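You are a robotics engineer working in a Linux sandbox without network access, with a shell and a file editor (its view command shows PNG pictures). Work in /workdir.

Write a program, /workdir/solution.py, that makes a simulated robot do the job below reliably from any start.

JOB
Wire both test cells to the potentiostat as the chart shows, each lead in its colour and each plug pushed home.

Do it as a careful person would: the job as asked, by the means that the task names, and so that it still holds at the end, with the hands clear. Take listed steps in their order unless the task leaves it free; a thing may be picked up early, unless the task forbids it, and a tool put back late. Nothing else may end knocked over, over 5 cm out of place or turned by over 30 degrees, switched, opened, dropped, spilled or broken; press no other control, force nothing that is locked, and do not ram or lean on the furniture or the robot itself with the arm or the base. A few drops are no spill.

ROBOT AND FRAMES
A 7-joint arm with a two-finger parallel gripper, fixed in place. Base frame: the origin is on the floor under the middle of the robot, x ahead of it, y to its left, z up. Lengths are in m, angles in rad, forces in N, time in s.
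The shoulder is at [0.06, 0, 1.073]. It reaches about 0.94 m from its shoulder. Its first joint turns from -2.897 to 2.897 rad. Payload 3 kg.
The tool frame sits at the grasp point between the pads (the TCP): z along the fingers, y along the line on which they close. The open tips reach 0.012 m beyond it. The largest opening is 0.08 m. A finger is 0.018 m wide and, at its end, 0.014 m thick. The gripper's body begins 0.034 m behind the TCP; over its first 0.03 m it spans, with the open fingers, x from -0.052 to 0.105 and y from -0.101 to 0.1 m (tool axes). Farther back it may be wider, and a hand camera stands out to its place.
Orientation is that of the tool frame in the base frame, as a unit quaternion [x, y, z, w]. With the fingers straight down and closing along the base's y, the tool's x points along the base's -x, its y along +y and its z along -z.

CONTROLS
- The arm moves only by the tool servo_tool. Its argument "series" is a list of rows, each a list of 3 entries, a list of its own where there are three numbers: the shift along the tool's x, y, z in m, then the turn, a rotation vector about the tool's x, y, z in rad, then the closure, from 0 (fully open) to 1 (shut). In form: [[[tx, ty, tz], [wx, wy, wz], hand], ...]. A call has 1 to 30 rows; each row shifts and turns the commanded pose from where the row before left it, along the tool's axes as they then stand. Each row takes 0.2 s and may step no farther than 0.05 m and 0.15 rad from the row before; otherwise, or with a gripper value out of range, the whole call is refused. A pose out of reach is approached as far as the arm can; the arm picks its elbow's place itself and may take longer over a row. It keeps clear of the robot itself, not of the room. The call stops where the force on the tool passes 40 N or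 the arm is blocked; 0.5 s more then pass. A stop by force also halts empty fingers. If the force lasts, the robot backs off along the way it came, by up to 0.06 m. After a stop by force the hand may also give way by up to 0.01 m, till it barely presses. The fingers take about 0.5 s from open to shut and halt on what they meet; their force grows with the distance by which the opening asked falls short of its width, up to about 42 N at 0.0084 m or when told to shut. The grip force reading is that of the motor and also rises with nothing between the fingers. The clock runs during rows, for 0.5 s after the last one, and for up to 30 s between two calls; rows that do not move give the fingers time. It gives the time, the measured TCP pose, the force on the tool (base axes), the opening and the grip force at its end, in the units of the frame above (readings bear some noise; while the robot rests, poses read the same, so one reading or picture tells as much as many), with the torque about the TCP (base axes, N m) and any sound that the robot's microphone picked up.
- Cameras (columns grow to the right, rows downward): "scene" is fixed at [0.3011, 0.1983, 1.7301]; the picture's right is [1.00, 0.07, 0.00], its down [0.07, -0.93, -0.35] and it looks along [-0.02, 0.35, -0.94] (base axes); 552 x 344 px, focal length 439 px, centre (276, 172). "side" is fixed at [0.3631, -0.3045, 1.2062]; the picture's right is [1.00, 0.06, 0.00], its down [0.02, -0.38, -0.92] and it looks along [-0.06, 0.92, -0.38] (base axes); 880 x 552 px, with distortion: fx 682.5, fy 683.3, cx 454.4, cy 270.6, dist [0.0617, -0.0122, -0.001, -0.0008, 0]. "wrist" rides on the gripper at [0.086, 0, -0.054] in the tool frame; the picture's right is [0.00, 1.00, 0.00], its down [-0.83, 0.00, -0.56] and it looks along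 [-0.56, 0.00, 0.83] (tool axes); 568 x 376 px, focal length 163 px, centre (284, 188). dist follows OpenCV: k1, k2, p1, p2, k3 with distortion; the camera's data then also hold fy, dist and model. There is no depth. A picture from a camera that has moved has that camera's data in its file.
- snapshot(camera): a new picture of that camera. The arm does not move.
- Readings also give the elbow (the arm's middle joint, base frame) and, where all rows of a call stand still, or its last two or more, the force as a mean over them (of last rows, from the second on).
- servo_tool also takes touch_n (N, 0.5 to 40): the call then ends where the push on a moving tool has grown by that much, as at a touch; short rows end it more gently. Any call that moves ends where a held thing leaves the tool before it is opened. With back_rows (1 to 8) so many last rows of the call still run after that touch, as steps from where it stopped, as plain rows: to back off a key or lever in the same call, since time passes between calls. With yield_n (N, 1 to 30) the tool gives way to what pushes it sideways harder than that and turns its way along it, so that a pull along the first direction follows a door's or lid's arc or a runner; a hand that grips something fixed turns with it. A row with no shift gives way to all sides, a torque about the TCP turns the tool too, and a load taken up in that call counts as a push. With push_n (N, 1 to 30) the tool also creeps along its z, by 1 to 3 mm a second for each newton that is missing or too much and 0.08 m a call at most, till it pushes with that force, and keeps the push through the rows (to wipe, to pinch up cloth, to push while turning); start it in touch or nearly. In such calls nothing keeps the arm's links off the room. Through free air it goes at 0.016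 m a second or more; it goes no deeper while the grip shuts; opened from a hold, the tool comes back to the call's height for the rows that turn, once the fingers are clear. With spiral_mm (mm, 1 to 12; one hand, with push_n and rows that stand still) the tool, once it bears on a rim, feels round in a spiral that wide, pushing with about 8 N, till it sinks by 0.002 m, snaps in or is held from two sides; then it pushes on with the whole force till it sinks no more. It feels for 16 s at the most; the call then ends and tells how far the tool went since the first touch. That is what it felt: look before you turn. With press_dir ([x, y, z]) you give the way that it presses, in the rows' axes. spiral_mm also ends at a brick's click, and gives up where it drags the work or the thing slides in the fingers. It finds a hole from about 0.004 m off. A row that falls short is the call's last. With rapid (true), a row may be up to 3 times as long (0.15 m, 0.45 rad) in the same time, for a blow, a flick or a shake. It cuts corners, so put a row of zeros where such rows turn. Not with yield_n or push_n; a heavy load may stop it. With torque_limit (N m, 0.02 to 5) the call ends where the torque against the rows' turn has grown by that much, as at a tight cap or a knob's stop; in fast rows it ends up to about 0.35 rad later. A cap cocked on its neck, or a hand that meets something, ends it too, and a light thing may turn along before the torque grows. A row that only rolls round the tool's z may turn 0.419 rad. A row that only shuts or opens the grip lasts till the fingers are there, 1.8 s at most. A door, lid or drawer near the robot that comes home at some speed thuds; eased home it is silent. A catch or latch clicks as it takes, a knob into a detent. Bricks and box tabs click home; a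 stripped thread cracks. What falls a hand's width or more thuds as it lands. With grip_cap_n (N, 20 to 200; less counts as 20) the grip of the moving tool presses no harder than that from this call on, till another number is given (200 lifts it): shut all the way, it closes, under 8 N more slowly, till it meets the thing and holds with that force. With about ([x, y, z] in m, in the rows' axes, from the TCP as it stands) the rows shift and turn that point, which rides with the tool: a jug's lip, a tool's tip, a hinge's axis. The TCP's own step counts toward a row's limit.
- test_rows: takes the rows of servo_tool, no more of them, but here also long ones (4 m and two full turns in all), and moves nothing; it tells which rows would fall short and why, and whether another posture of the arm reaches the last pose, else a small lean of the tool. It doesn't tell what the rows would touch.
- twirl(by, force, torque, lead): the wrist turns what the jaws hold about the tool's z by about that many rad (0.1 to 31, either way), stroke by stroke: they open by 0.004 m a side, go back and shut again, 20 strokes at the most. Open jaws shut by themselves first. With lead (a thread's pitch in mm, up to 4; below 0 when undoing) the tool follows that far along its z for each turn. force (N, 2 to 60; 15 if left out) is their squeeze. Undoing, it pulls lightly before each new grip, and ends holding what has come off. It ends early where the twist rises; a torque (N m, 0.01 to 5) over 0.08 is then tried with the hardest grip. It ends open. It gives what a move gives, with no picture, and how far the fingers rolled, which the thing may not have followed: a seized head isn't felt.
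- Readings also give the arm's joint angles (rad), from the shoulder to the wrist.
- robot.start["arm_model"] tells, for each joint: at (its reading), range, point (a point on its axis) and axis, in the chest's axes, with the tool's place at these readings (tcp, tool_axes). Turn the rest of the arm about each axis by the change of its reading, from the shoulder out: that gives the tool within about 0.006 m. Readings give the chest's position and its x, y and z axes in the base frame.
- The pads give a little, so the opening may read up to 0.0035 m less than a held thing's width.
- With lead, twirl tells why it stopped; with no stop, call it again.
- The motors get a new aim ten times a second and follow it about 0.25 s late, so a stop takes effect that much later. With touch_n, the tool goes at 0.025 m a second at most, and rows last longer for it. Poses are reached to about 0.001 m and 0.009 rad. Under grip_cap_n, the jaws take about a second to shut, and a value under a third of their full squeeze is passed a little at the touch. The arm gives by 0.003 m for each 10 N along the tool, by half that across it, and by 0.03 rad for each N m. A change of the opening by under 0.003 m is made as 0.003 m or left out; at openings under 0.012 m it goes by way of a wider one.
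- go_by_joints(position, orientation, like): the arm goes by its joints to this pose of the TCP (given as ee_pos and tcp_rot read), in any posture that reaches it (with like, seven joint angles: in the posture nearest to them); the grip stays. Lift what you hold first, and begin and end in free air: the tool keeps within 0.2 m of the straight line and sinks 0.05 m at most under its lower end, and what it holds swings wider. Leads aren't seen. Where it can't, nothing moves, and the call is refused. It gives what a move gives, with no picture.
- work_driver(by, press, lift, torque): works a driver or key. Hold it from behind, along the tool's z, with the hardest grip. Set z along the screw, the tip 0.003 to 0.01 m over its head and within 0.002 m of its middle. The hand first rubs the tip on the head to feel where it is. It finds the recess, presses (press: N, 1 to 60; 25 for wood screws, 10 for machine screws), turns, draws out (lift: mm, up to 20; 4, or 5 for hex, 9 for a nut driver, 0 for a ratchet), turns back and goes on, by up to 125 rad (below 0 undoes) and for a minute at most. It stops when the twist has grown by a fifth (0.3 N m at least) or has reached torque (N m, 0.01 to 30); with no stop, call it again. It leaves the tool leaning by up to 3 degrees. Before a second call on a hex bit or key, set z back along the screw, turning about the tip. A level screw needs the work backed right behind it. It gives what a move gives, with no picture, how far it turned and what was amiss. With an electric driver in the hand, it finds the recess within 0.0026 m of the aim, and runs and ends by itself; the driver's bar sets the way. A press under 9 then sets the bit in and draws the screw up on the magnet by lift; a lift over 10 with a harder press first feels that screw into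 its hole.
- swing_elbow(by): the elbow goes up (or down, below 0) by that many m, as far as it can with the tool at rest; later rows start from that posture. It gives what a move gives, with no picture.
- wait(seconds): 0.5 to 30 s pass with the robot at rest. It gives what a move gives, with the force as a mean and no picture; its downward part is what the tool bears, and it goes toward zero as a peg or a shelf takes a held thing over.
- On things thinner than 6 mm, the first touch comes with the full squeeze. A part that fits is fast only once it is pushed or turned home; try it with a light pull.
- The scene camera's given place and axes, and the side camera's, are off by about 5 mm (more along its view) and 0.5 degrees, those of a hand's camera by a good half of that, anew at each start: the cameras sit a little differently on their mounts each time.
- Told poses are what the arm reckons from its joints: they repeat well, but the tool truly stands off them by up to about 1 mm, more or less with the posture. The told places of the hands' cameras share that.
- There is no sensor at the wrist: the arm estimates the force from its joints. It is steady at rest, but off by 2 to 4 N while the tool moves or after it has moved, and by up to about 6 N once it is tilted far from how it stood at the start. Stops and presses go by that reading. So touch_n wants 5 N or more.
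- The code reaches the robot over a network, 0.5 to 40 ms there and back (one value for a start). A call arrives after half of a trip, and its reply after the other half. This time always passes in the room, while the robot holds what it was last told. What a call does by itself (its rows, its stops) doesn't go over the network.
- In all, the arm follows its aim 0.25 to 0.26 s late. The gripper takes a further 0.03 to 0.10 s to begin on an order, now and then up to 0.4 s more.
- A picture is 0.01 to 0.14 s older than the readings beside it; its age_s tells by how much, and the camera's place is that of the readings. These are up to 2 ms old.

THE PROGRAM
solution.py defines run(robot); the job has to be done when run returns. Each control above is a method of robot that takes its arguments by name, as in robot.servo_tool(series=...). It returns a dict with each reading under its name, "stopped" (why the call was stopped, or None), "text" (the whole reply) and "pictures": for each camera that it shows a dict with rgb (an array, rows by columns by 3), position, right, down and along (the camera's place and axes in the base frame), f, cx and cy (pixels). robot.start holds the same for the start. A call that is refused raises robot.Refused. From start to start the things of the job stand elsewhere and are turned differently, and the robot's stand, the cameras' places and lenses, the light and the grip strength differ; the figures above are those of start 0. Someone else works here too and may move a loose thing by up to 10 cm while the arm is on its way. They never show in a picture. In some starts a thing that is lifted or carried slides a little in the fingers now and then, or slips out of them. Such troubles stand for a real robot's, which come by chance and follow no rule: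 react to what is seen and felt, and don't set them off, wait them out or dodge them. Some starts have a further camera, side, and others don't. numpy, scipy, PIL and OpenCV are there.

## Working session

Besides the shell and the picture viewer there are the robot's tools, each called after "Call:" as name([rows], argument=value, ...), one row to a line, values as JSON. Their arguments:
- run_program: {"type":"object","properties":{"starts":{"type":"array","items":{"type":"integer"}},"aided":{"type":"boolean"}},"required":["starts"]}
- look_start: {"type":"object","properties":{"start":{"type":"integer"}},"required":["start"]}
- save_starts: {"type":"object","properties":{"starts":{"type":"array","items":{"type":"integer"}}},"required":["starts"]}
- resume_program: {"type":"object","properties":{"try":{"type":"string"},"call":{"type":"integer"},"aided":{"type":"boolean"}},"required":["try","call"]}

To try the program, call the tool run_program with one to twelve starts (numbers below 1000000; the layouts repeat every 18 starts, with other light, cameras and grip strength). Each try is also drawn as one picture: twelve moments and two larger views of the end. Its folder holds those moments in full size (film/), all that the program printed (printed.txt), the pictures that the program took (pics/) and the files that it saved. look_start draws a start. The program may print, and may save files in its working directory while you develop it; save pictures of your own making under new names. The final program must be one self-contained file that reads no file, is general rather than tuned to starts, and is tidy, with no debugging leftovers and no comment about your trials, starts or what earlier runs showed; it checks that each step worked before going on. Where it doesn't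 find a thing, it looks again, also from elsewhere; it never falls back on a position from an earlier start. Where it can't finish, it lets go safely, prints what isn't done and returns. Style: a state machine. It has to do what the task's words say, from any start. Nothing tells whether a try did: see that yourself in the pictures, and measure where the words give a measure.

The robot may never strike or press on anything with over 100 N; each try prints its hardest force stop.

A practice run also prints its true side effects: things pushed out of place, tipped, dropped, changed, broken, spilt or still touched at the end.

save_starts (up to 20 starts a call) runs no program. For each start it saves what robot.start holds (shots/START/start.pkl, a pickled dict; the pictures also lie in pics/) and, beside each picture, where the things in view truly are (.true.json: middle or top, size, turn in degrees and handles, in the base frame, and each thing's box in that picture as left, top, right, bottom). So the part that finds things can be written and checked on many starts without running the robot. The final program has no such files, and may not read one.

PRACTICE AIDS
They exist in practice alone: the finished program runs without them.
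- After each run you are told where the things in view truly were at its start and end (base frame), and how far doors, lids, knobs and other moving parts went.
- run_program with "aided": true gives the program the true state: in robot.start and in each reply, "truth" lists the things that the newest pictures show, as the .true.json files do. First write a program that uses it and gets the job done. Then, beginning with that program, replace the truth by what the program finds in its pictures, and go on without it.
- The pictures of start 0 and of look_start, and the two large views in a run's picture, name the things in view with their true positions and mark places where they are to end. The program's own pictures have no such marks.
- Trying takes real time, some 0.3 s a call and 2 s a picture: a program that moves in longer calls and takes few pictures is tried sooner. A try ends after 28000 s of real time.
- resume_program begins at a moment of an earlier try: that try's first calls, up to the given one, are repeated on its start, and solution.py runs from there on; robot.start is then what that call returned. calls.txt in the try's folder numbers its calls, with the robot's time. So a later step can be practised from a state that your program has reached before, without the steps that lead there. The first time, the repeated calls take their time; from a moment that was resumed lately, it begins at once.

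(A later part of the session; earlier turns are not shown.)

View /workdir/dev/a.png

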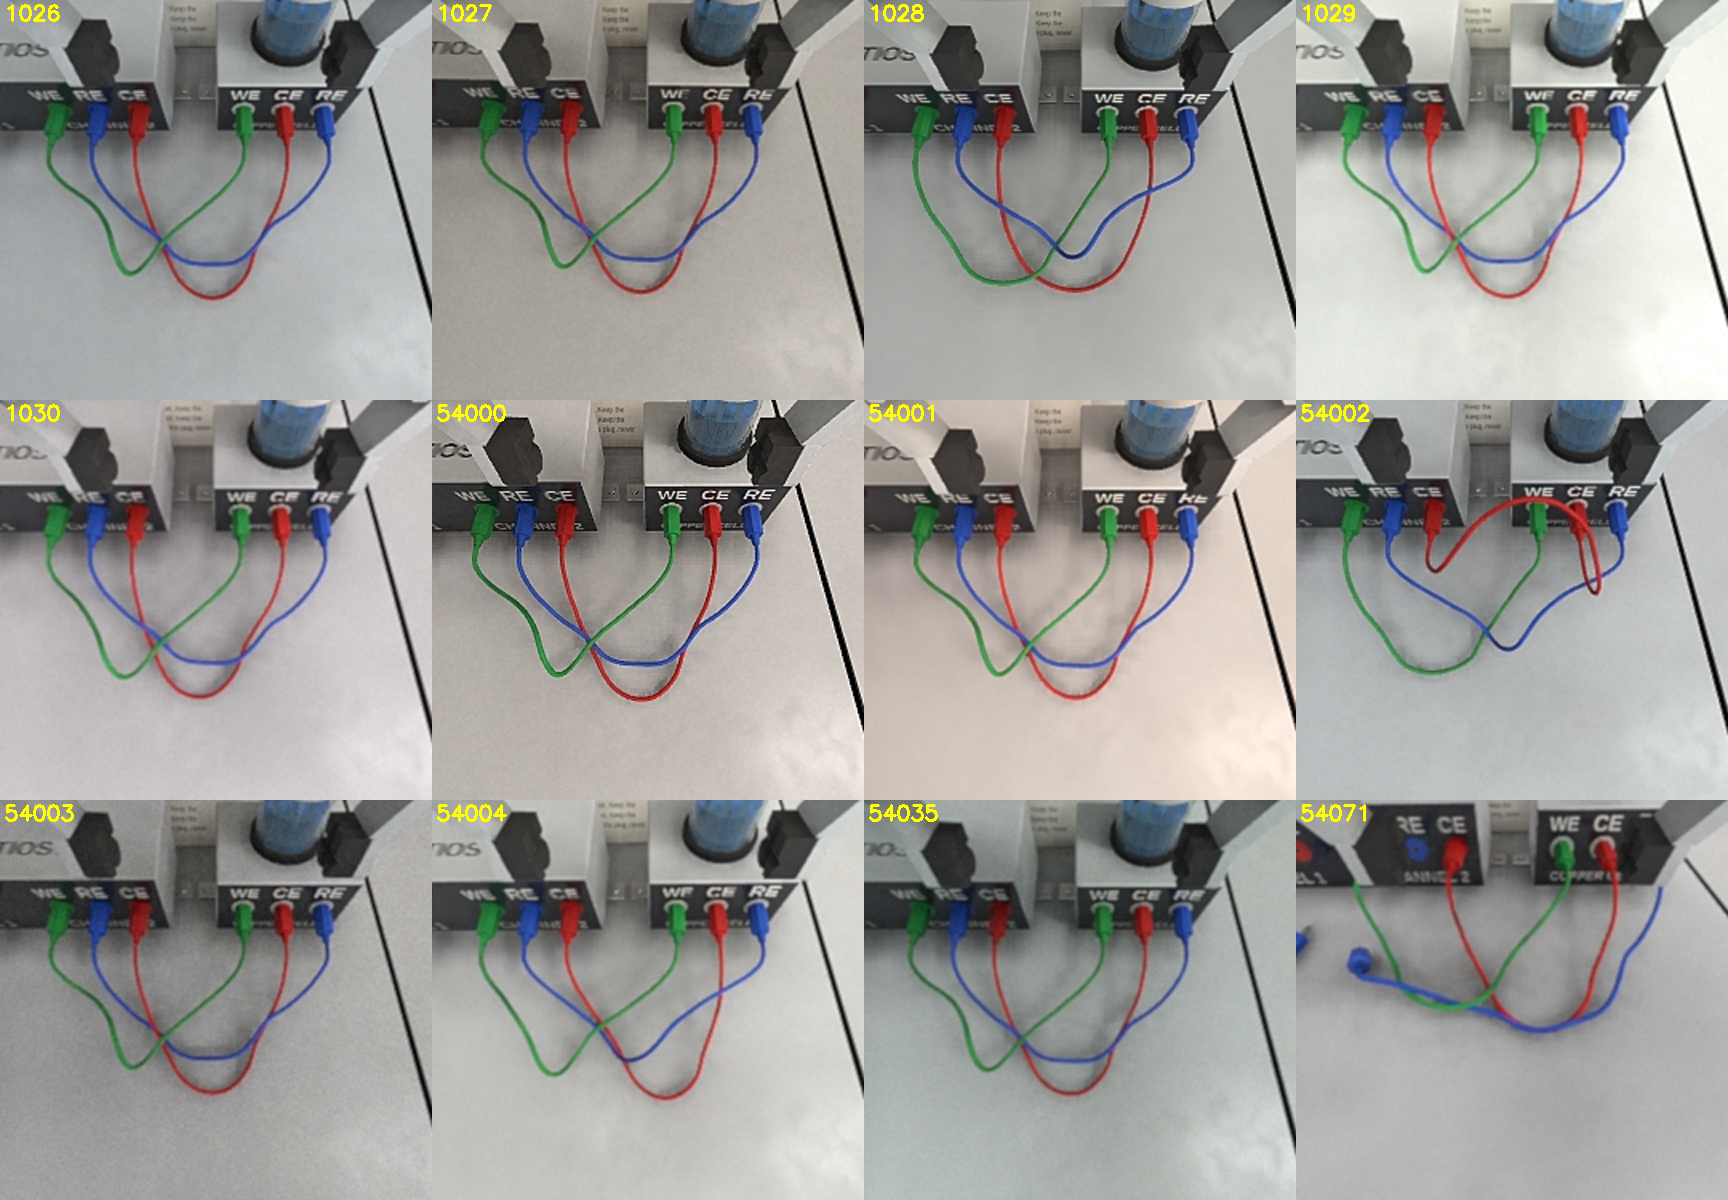

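View /workdir/runs/052_start54071/film.png

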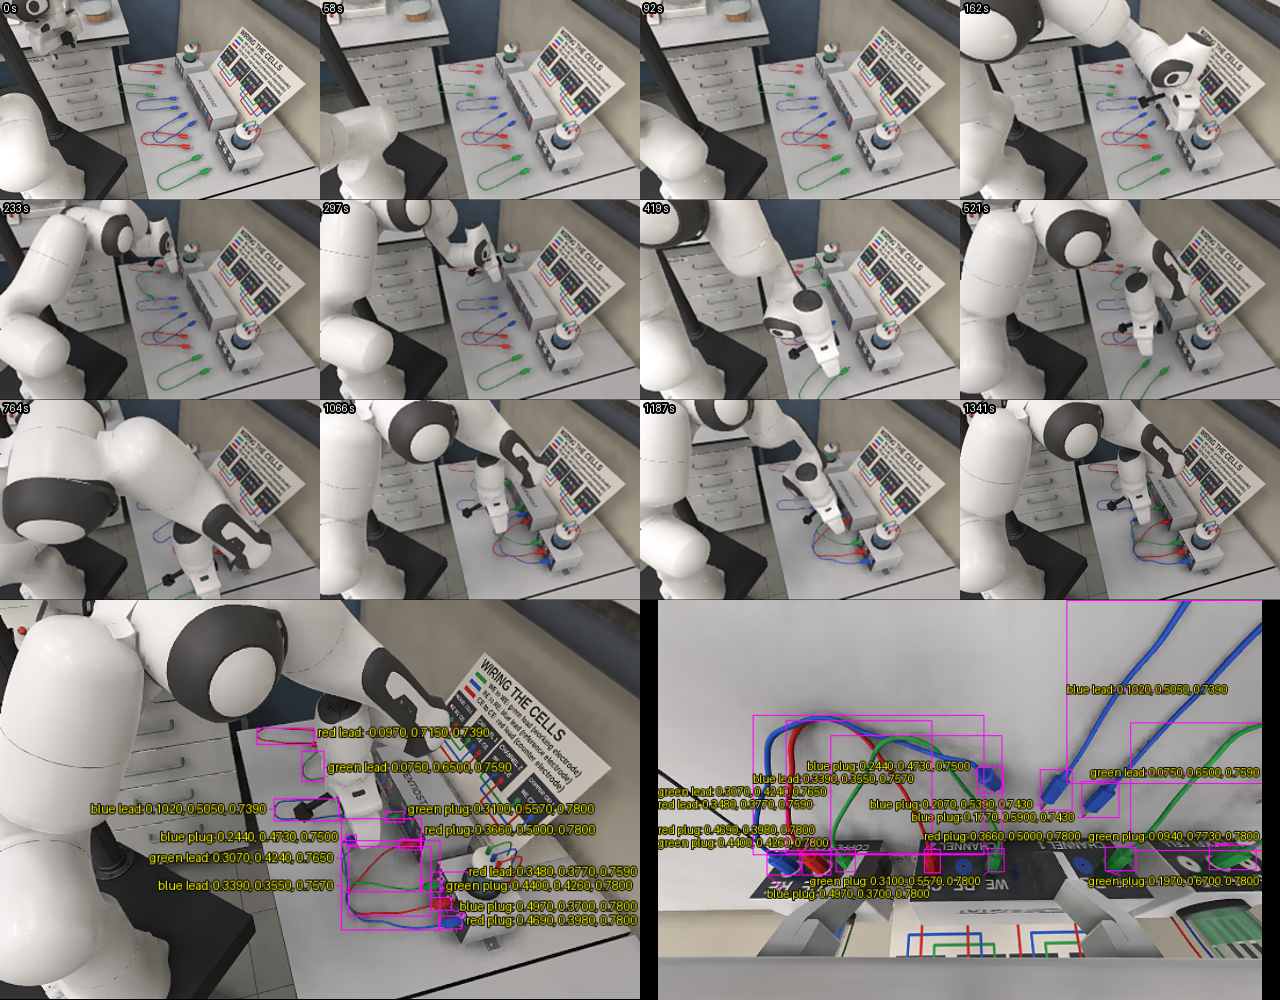

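```bash
cd /workdir; ls; md5sum solution.py dev/final_050.py; wc -l src/*; cat src/p4_plan.py
```

```text
dev
pics
runs
shots
solution.py
src
src_008
src_010
src_014
src_015
src_017
src_019
src_030
src_old
start0
b1133294d57565544b16855887912364  solution.py
b1133294d57565544b16855887912364  dev/final_050.py
  177 src/p0_head.py
  158 src/p1_instruments.py
   82 src/p2_plugs.py
  286 src/p3_survey.py
  378 src/p4_plan.py
  123 src/p5_arm.py
  503 src/p6_job.py
 1707 total

# ------------------------------------------------------------------------------ planning

SHOULDER = np.array([0.06, 0.0, 1.073])
LET_GO_OPENING = 0.026
SHIFT_COST, TUG_COST = 5, 4
LOW, HIGH = 0.0015, 0.0045      # the fingertips' heights over the bench; HIGH passes over a cord
OPENINGS = ((0.03, 0), (0.023, 0), (0.034, 0.2), (0.034, -0.2), (0.04, 0.4), (0.04, -0.4))     # each with a twist


def box_points(box, spacing):
    """Points all over the faces of a box."""
    ticks = [np.linspace(a, b, int(np.ceil(abs(b - a) / spacing)) + 1) for a, b in box.T]
    points = np.stack(np.meshgrid(*ticks), -1).reshape(-1, 3)
    return points[np.isclose(points[:, None], box).any((1, 2))]


@functools.cache
def hand_points(opening):
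    """Points on the hand. Those off the fingers, which are known less well, are set a little nearer the tips."""
    fingers = [box_points(box, 0.003) for part in (FINGERTIP, FINGER_ROOT) for box in both_fingers(part, opening)]
    body = [box_points(box, 0.006) for box in (PALM, CONNECTOR, CAMERA)] + [box_points(WRIST, 0.012)]
    return np.concatenate([*fingers, np.concatenate(body) + [0, 0, 0.002]])


@functools.cache
def footprint(opening):
    """Points under and between the fingertips."""
    x, y, z = FINGERTIP[1] + [0.002, opening / 2 + 0.002, 0]
    return box_points(np.array([[-x, -y, z], [x, y, z]]), CELL)


def height_map(points):
    heights = np.zeros((len(GRID_Y), len(GRID_X)))
    index = np.rint((points[:, :2] - GRID_CORNER) / CELL).astype(int)
    inside = ((index >= 0) & (index < heights.shape[::-1])).all(1)
    np.maximum.at(heights, tuple(index[inside].T[::-1]), points[inside, 2])
    return heights


def widen(heights, cells):
    return cv2.dilate(heights, cv2.getStructuringElement(cv2.MORPH_ELLIPSE, (2 * cells + 1,) * 2))


def plug_points(params, seated=False):
    """Points on the upper half of a plug. A seated one also holds the first stretch of its cord stiffly."""
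    half, tail = PLUG_WIDTH / 2, BODY_LENGTH / 2 + SLEEVE_LENGTH + 0.015 * seated
    body = np.array([[-half, -BODY_LENGTH / 2, 0], [half, BODY_LENGTH / 2, half]])
    spine = np.array([[-0.002, -tail, 0], [0.002, BODY_LENGTH / 2 + PIN_LENGTH, 0.003]])
    return plug_pose([*params[:5], 0]).out(np.concatenate([box_points(body, 0.0015), box_points(spine, 0.0015)]))


def clearance(params, socket):
    """The room to spare round a loose plug outside the loop of cord that will hang from a socket."""
    body = plug_pose(params).out(np.outer([-0.015, 0, 0.01], heading(0)))[:, :2]
    half = (socket.partner.home[0] - socket.home[0]) / 2
    middle = np.array([socket.home[0] + half, -BODY_LENGTH])
    radii = np.array([half, np.sqrt(2 * ((CORD_LENGTH + 2 * SLEEVE_LENGTH) / np.pi) ** 2 - half ** 2)])
    angles = np.linspace(np.pi, 2 * np.pi, 60)
    loop = middle + radii * np.c_[np.cos(angles), np.sin(angles)]
    apart = np.linalg.norm(loop[:, None] - body, axis=2).min(1)
    if np.linalg.norm((body[1] - middle) / radii) < 1:
        return -apart.min() - 0.016
    return (apart - np.interp(loop[:, 1], [-0.1, -0.06], [0.016, 0.032])).min()


def depths(heights, points):
    """How deep each point reaches under a map of heights."""
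    return np.maximum(lookup(heights, points) - points[:, 2], 0)


def course_tree(plugs):
    """A search tree of the points along the plugs and their cords."""
    return cKDTree(np.concatenate([np.empty((0, 2)), *(plug.course() for plug in plugs)]))


def shoving(things, points, shifts):
    """How far, in all, the points push the things that they run into as they move by their shifts."""
    touching = things.query(points + np.linspace(0, 1, 20)[:, None, None] * shifts)[0] < 0.005
    return np.sum(np.maximum.accumulate(touching & ~touching[0]).mean(0) * np.linalg.norm(shifts, axis=-1))


@dataclass(frozen=True)
class Hold:
    """How the hand takes a plug, seen from the plug."""
    lean: float = 0.25      # the fingers' tilt towards the pin
    along: float = -0.003   # the grasp point's shift towards the pin
    raised: float = LOW     # the fingertips' height over the plug's underside
    opening: float = 0.03
    twist: float = 0.0      # the hand's yaw, which the plug takes on as the fingers shut
    slide: float = 0.0      # the fingers land this far towards the pin and sweep cords off as they slide back
    roll: float = 0.0
    flipped: bool = False   # the camera is on the pin's side

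    def hang(self, axes):
        """How far the fingertips reach below the TCP of a tool with these axes."""
        return (FINGERTIP[1] + [0, self.opening / 2, 0]) @ np.abs(axes[2])

    def tool(self, params, slide=0.0):
        """The tool's pose at a plug."""
        up = self.hang(tool_axes(0, self.lean, self.roll))
        plug = plug_pose([*params[:3], params[3] + self.twist, *params[4:]])
        return plug @ tool_pose(0, self.along + slide, up + self.raised - PLUG_WIDTH / 2,
                                np.pi * self.flipped, self.lean, self.roll)

    def off_bench(self, tool):
        """The tool's pose, raised if need be so that the fingertips stay off the bench."""
        return shifted(tool, z=max(0.0, min(self.raised, LOW) + self.hang(tool.axes) - tool.at[2]))

    def fingertips(self, params):
        """Where the two fingertips land."""
        return self.tool(params, self.slide).out(np.outer([-0.5, 0.5], [0, self.opening, 0]))

    def shut(self):
        return replace(self, twist=0.0)

    @property
    def cost(self):
        squeezed_out = self.twist ** 2 * np.clip(-0.005 - self.along, 0, 0.006)
        return (3 * abs(self.lean - 0.27) + 100 * abs(self.along + 0.003) + 250 * (self.raised - LOW)
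                + 0.5 * (self.opening < 0.025) + 4 * abs(self.twist) + (1 + 30 * abs(self.slide)) * (self.slide != 0)
                + 8 * abs(self.roll) + 3 * self.flipped + 3000 * squeezed_out)


class Surroundings:
    """What is in the hand's way, apart from the one plug that it is to move."""

    def __init__(self, furniture, plugs, hull, plug, shoulder, mishaps):
        others = [plug_points(other.socket.home, True) if other.socket and other.socket.clicked
                  else plug_points(other.params, other.socket is not None) for other in plugs if other is not plug]
        rigid = np.maximum(furniture, height_map(np.concatenate(others)) if others else 0)
        self.rigid = widen(rigid, 1)
        self.near_rigid = [widen(rigid, cells) for cells in (2, 3, 5)]
        self.shoulder, self.mishaps = shoulder, mishaps
        foreign = np.concatenate([hull.points(colour) for colour in range(3) if colour != plug.colour])
        alike = hull.points(plug.colour)
        x, y, z = plug.pose.into(alike).T
        own = (np.abs(y) < BODY_LENGTH / 2 + 0.006) & (np.hypot(x, z / 1.5) < PLUG_WIDTH / 2 + 0.005)
        own |= (y < 0) & (y > -0.09) & (np.hypot(x, z / 1.5) < 0.008)
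        self.cords = height_map(np.concatenate([foreign, alike[~own]]) - 0.003 * UP)
        if plug.cord is not None:
            own |= cKDTree(plug.cord[:len(plug.cord) // 2]).query(alike[:, :2])[0] < 0.008
        self.cords_left = height_map(np.concatenate([foreign, alike[~own]]) - 0.003 * UP)
        leads = [other for other in plugs if plug not in (other, other.mate)]
        self.lying = course_tree(other for other in leads if not other.socket)
        self.hanging = course_tree(other for other in leads if other.socket)

    def strain(self, tool):
        """A cost that grows as the arm nears the end of its reach, or its wrist the end of its turn."""
        back = self.shoulder - tool.at
        along = -back @ tool.axes[:, 2]
        stretch = np.hypot(along - 0.207, np.linalg.norm(back + along * tool.axes[:, 2]) - 0.088)
        off_middle = abs(wrap(yaw_of(-tool.axes[:, 0]) - yaw_of(-back) - 0.84))
        if stretch > 0.716 or off_middle > 2.75:
            return np.inf
        return 150 * max(0, stretch - 0.695) + 10 * max(0, off_middle - 2.5)

    def cost(self, tool, opening):
        """The cost of standing there. It is infinite where the hand would hit something or cannot get."""
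        hand = tool.out(hand_points(opening))
        if depths(self.rigid, hand).any():
            return np.inf
        return (self.strain(tool) + sum(0.4 * depths(heights, hand).any() for heights in self.near_rigid)
                + 30 * depths(self.cords, hand).max())

    @staticmethod
    def catch(cords, tool, opening):
        """The cost of the cords that lie under and between the fingers."""
        return 0.2 * np.minimum(depths(cords, tool.out(footprint(opening))) / 0.005, 1).sum()

    def snagging(self, start, goal):
        """The cost of the hanging wires that the shut fingers meet between two poses of a plug."""
        across = along_x([-0.02, 0, 0.02])
        before, after = (plug_pose(params).out(across)[:, :2] for params in (start, goal))
        return 100 * shoving(self.hanging, before, after - before)

    def crowding(self, plug, goal):
        """The cost of the loose leads that a plug and its cord push aside on the way to a goal."""
        course = plug.course()
        follows = np.clip(1.2 - np.arange(len(course)) * CORD_STEP / CORD_LENGTH, 0, 1)
        return 7 * shoving(self.lying, course, np.outer(follows, goal[:2] - plug.at[:2]))

    def wariness(self, fingertips):
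        """The cost of landing much as in a try that failed."""
        return sum(6 * max(0, 1 - np.linalg.norm(fingertips - failed) / 0.02) for failed in self.mishaps)

    def ways_to_take(self, params, holds):
        """The holds that can be had on a plug, each with its best slide, as (cost, hold)."""
        for hold in holds:
            tool = hold.tool(params)
            standing = self.cost(tool, hold.opening)
            if standing == np.inf:
                continue
            caught = self.catch(self.cords, tool, hold.opening)
            ways = [(caught + hold.cost, hold)]
            for slides in (np.arange(1, 6) * side * 0.01 for side in (1, -1) if caught > 1):
                for slide in slides:
                    landing, sliding = hold.tool(params, slide), replace(hold, slide=slide)
                    if depths(self.rigid, landing.out(hand_points(hold.opening))).any() or self.strain(landing) > 3:
                        break
                    ways.append((0.1 * caught + self.catch(self.cords, landing, hold.opening) + sliding.cost, sliding))
            ways = [(cost + self.wariness(way.fingertips(params)), way) for cost, way in ways]
            cost, best = min(ways, key=lambda way: way[0])
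            yield standing + cost, best


@dataclass
class Move:
    """A plug is taken to a socket, where the hand may stand rolled, or else to a place of rest.

    For a tug, a spot on the cord stands in for the plug.
    """
    cost: float
    plug: Plug
    hold: Hold
    goal: np.ndarray
    socket: Socket = None
    tug: bool = False


def plan_moves(surroundings, plug, socket):
    """The ways to take the plug to the socket, the best first."""
    moves = []
    for lean, along in itertools.product((0.25, 0.35, 0.15, 0.45), (-0.003, -0.007, -0.011)):
        at_socket, roll = min((surroundings.cost(Hold(lean, along).tool([*socket.home[:5], roll]), 0.023)
                               + 3 * abs(roll), roll) for roll in (0.0, 0.15, -0.15, 0.3, -0.3))
        holds = [Hold(lean, along, raised, opening, twist) for raised in (LOW, HIGH) for opening, twist in OPENINGS]
        if at_socket < np.inf:
            moves += [Move(at_socket + cost, plug, hold, np.r_[socket.home[:5], roll], socket)
                      for cost, hold in surroundings.ways_to_take([*plug.params[:5], 0], holds)]
    return sorted(moves, key=lambda move: move.cost)


def plan_rest(surroundings, plug, hold, start, sliding, wires=()):
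    """The best place near start to lay the plug for taking it afresh, as (cost, params).

    wires lists the wires to keep clear of, each as a socket and the most that failing to do so costs.
    """
    best = (np.inf, None)
    yaws = {0.0, round(wrap(start[3]) / 2, 1), round(wrap(start[3]), 1), round(float(np.sign(wrap(start[3]))), 1)}
    for x, y, yaw in itertools.product(np.arange(-0.1, 0.11, 0.02), np.arange(-0.2, -0.07, 0.02), yaws):
        goal = np.array([start[0] + x, y, PLUG_WIDTH / 2, yaw, 0, 0])
        length = np.linalg.norm(goal[:2] - start[:2])
        cost = 25 * length + 1.5 * abs(yaw) + 100 * max(0, abs(goal[0] - 0.02) - 0.36) + 30 * max(0, -0.16 - y)
        cost += 10 * (sliding and length + 0.03 * abs(wrap(yaw - start[3])) < 0.025)
        if plug.mate:
            apart = np.linalg.norm(goal[:2] - plug.mate.at[:2])
            cost += 60 * max(0, 0.08 - apart, apart - 0.2) + 60 * max(0, abs(goal[1] - plug.mate.at[1]) - 0.09)
        if cost < best[0]:
            cost += sum(np.clip(300 * (0.012 - clearance(goal, socket)), 0, most) for socket, most in wires)
        if cost < best[0] and sliding:
            cost += surroundings.snagging(start, goal) + surroundings.crowding(plug, goal)
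        if cost > best[0]:
            continue
        for afresh in (Hold().tool(goal), Hold(along=-0.015).tool(goal)):
            caught = surroundings.catch(surroundings.cords_left, afresh, 0.036)
            cost += 0.5 * (caught + surroundings.cost(afresh, 0.036))
        way = np.linspace([*start[:3], wrap(start[3]), 0, 0], goal, 6)[1:] if sliding else [goal]
        if cost < best[0] and all(
                surroundings.cost(hold.tool(at), LET_GO_OPENING if at is goal else PLUG_WIDTH) < np.inf
                and not depths(surroundings.rigid, plug_points(at)).any() for at in way):
            best = (cost, goal)
    return best


def plan_shifts(surroundings, plug, wires=()):
    """The ways to draw the plug, by any part, to where it is easier to take."""
    holds = [Hold(lean, along, raised, opening, twist, roll=roll, flipped=flipped)
             for lean in (0.05, 0.25, 0.42) for along in (-0.003, -0.014, -0.026, 0.012, 0.026)
             for raised in (LOW, HIGH) for opening, twist in OPENINGS
             for roll, flipped in ((0, False), (0, True), (0.2, False), (-0.2, False))
             if not roll or raised == LOW and along == -0.003 and lean < 0.3 and opening < 0.035]
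    moves = []
    for cost, hold in sorted(surroundings.ways_to_take([*plug.params[:5], 0], holds), key=lambda way: way[0])[:6]:
        start = plug.params + [0, 0, 0, hold.twist, 0, 0]
        resting, goal = plan_rest(surroundings, plug, hold.shut(), start, True, wires)
        if resting < np.inf:
            moves.append(Move(cost + resting, plug, hold, goal))
    return moves


def plan_tugs(surroundings, plug):
    """The ways to pull the plug away from the instruments by its cord."""
    moves = []
    for k in range(4, min(30, len(plug.cord) - 2), 2) if plug.cord is not None else ():
        yaw = yaw_of(plug.cord[k - 2] - plug.cord[k + 2])
        spot = np.r_[plug.cord[k], PLUG_WIDTH / 2, yaw, 0, 0]
        away = np.r_[-unit(heading(0) + 0.7 * heading(yaw)), 0, 0, 0]
        leash = CORD_LENGTH - k * CORD_STEP - 0.02 if plug.mate.socket else np.inf
        pulls = [pull for pull in np.arange(0.03, 0.085, 0.01) if (spot + pull * away)[1] > BENCH_EDGE + 0.03
                 and np.linalg.norm((spot + pull * away)[:2] - plug.cord[-1]) < leash]
        holds = [Hold(0.05, 0.0, 0.001, opening, twist, flipped=flipped) for flipped in (False, True)
                 for opening, twist in ((0.016, 0), (0.024, 0), (0.024, 0.4), (0.024, -0.4)) if pulls]
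        for hold in holds:
            tools = [hold.tool(spot + pull * away) for pull in np.linspace(0, pulls[-1], 5)]
            cost = (TUG_COST + 50 * (0.08 - pulls[-1]) + hold.cost + surroundings.wariness(hold.fingertips(spot))
                    + max(surroundings.cost(tool, hold.opening) for tool in tools)
                    + surroundings.snagging(spot, spot + pulls[-1] * away)
                    + surroundings.catch(surroundings.cords_left, tools[0], hold.opening)
                    + 0.2 * sum(surroundings.catch(surroundings.cords_left, tool, 0.004) for tool in tools[1:]))
            if cost < np.inf:
                moves.append(Move(cost, Plug(plug.colour, spot, 0.0), hold,
                                  spot + pulls[-1] * away + [0, 0, 0, hold.twist, 0, 0], tug=True))
    return moves


def taking_cost(surroundings, plug):
    """The cost of the easiest of the usual ways to take a plug."""
    holds = [Hold(lean, along, opening=opening, twist=twist)
             for lean in (0.25, 0.35) for along in (-0.003, -0.011) for opening, twist in OPENINGS]
    return min((cost for cost, _ in surroundings.ways_to_take([*plug.params[:5], 0], holds)), default=np.inf)


def first_end_harm(plug, socket, wired):
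    """How much a lead is disturbed if this end is plugged in first.

    The springy cord shoves the other end if the plug comes towards it, and drags it, perhaps under
    the finished wires, if the plug goes far from it. Ends that change sides leave a curl in the cord.
    """
    side = np.sign(plug.mate.at[0] - plug.at[0])
    apart = side * (plug.mate.at[0] - socket.home[0])
    dragged_to = [socket.home[0] + side * 0.22, -0.08, 0, 0, 0, 0]
    curls = side * (socket.partner.home[0] - socket.home[0]) < 0
    return (200 * max(0, 0.09 - apart) + 100 * max(0, apart - 0.2) + 10 * curls
            + 15 * (apart > 0.22 and any(clearance(dragged_to, other) < 0 for other in wired)))


def distance_between(lead, wire):
    """How far a lead lies from a pair of sockets. An end that sticks in one of them brings it near."""
    return (abs(sum(plug.at[0] for plug in lead) - sum(socket.home[0] for socket in wire)) / 2
            - 0.5 * sum(plug.socket in wire for plug in lead))


def assign_wires(plugs, sockets):
    """Gives each lead the wire of its colour that lies nearest, as a list of (two plugs, two sockets)."""
    assigned = []
    for colour in range(3):
        leads = [(plug, plug.mate) for plug in plugs
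                 if plug.colour == colour and plug.mate and plug.at[0] < plug.mate.at[0]]
        wires = [(socket, socket.partner) for socket in sockets
                 if socket.colour == colour and socket.home[0] < socket.partner.home[0]]
        orders = itertools.permutations(wires, len(leads))
        assigned += zip(leads, min(orders, key=lambda order: sum(map(distance_between, leads, order))))
    return assigned


def find_tangle(plug, socket, plugs, sockets):
    """Where a lead that is not yet begun may be hooked into one that belongs to the other cell, or None."""
    if plug.cord is None or plug.mate.socket:
        return None
    for lead, wire in assign_wires(plugs, sockets):
        if plug not in lead and lead[0].cord is not None and wire[0].home[0] * socket.home[0] < 0:
            touching = cKDTree(lead[0].cord).query(plug.cord)[0] < 0.006
            if touching.any():
                return plug.cord[touching].mean(0)
    return None


def open_tasks(plugs, sockets):
    """What could be done next, as (harm, plug, socket), the least harm first.

    A lead that is begun comes first, then the one that lies nearest its sockets. A loose plug whose cord
    could not be followed has no socket: it is only to be moved a little, which may uncover its mate.
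    """
    taken = {plug.socket for plug in plugs}
    wired = [socket for socket in sockets if {socket, socket.partner} <= taken]
    tasks = [(40, plug, None) for plug in plugs if not plug.mate and not plug.socket]
    for lead, wire in assign_wires(plugs, sockets):
        for plug, socket in itertools.product(lead, wire):
            if plug.socket is socket and not socket.clicked:
                tasks.append((-20, plug, socket))
            elif socket in taken or plug.socket in wire:
                continue
            elif plug.socket or plug.mate.socket in wire:
                tasks.append((-10, plug, socket))
            elif not plug.mate.socket and socket.partner not in taken:
                tasks.append((first_end_harm(plug, socket, wired) + 40 * distance_between(lead, wire), plug, socket))
    return sorted(tasks, key=lambda task: task[0])
```

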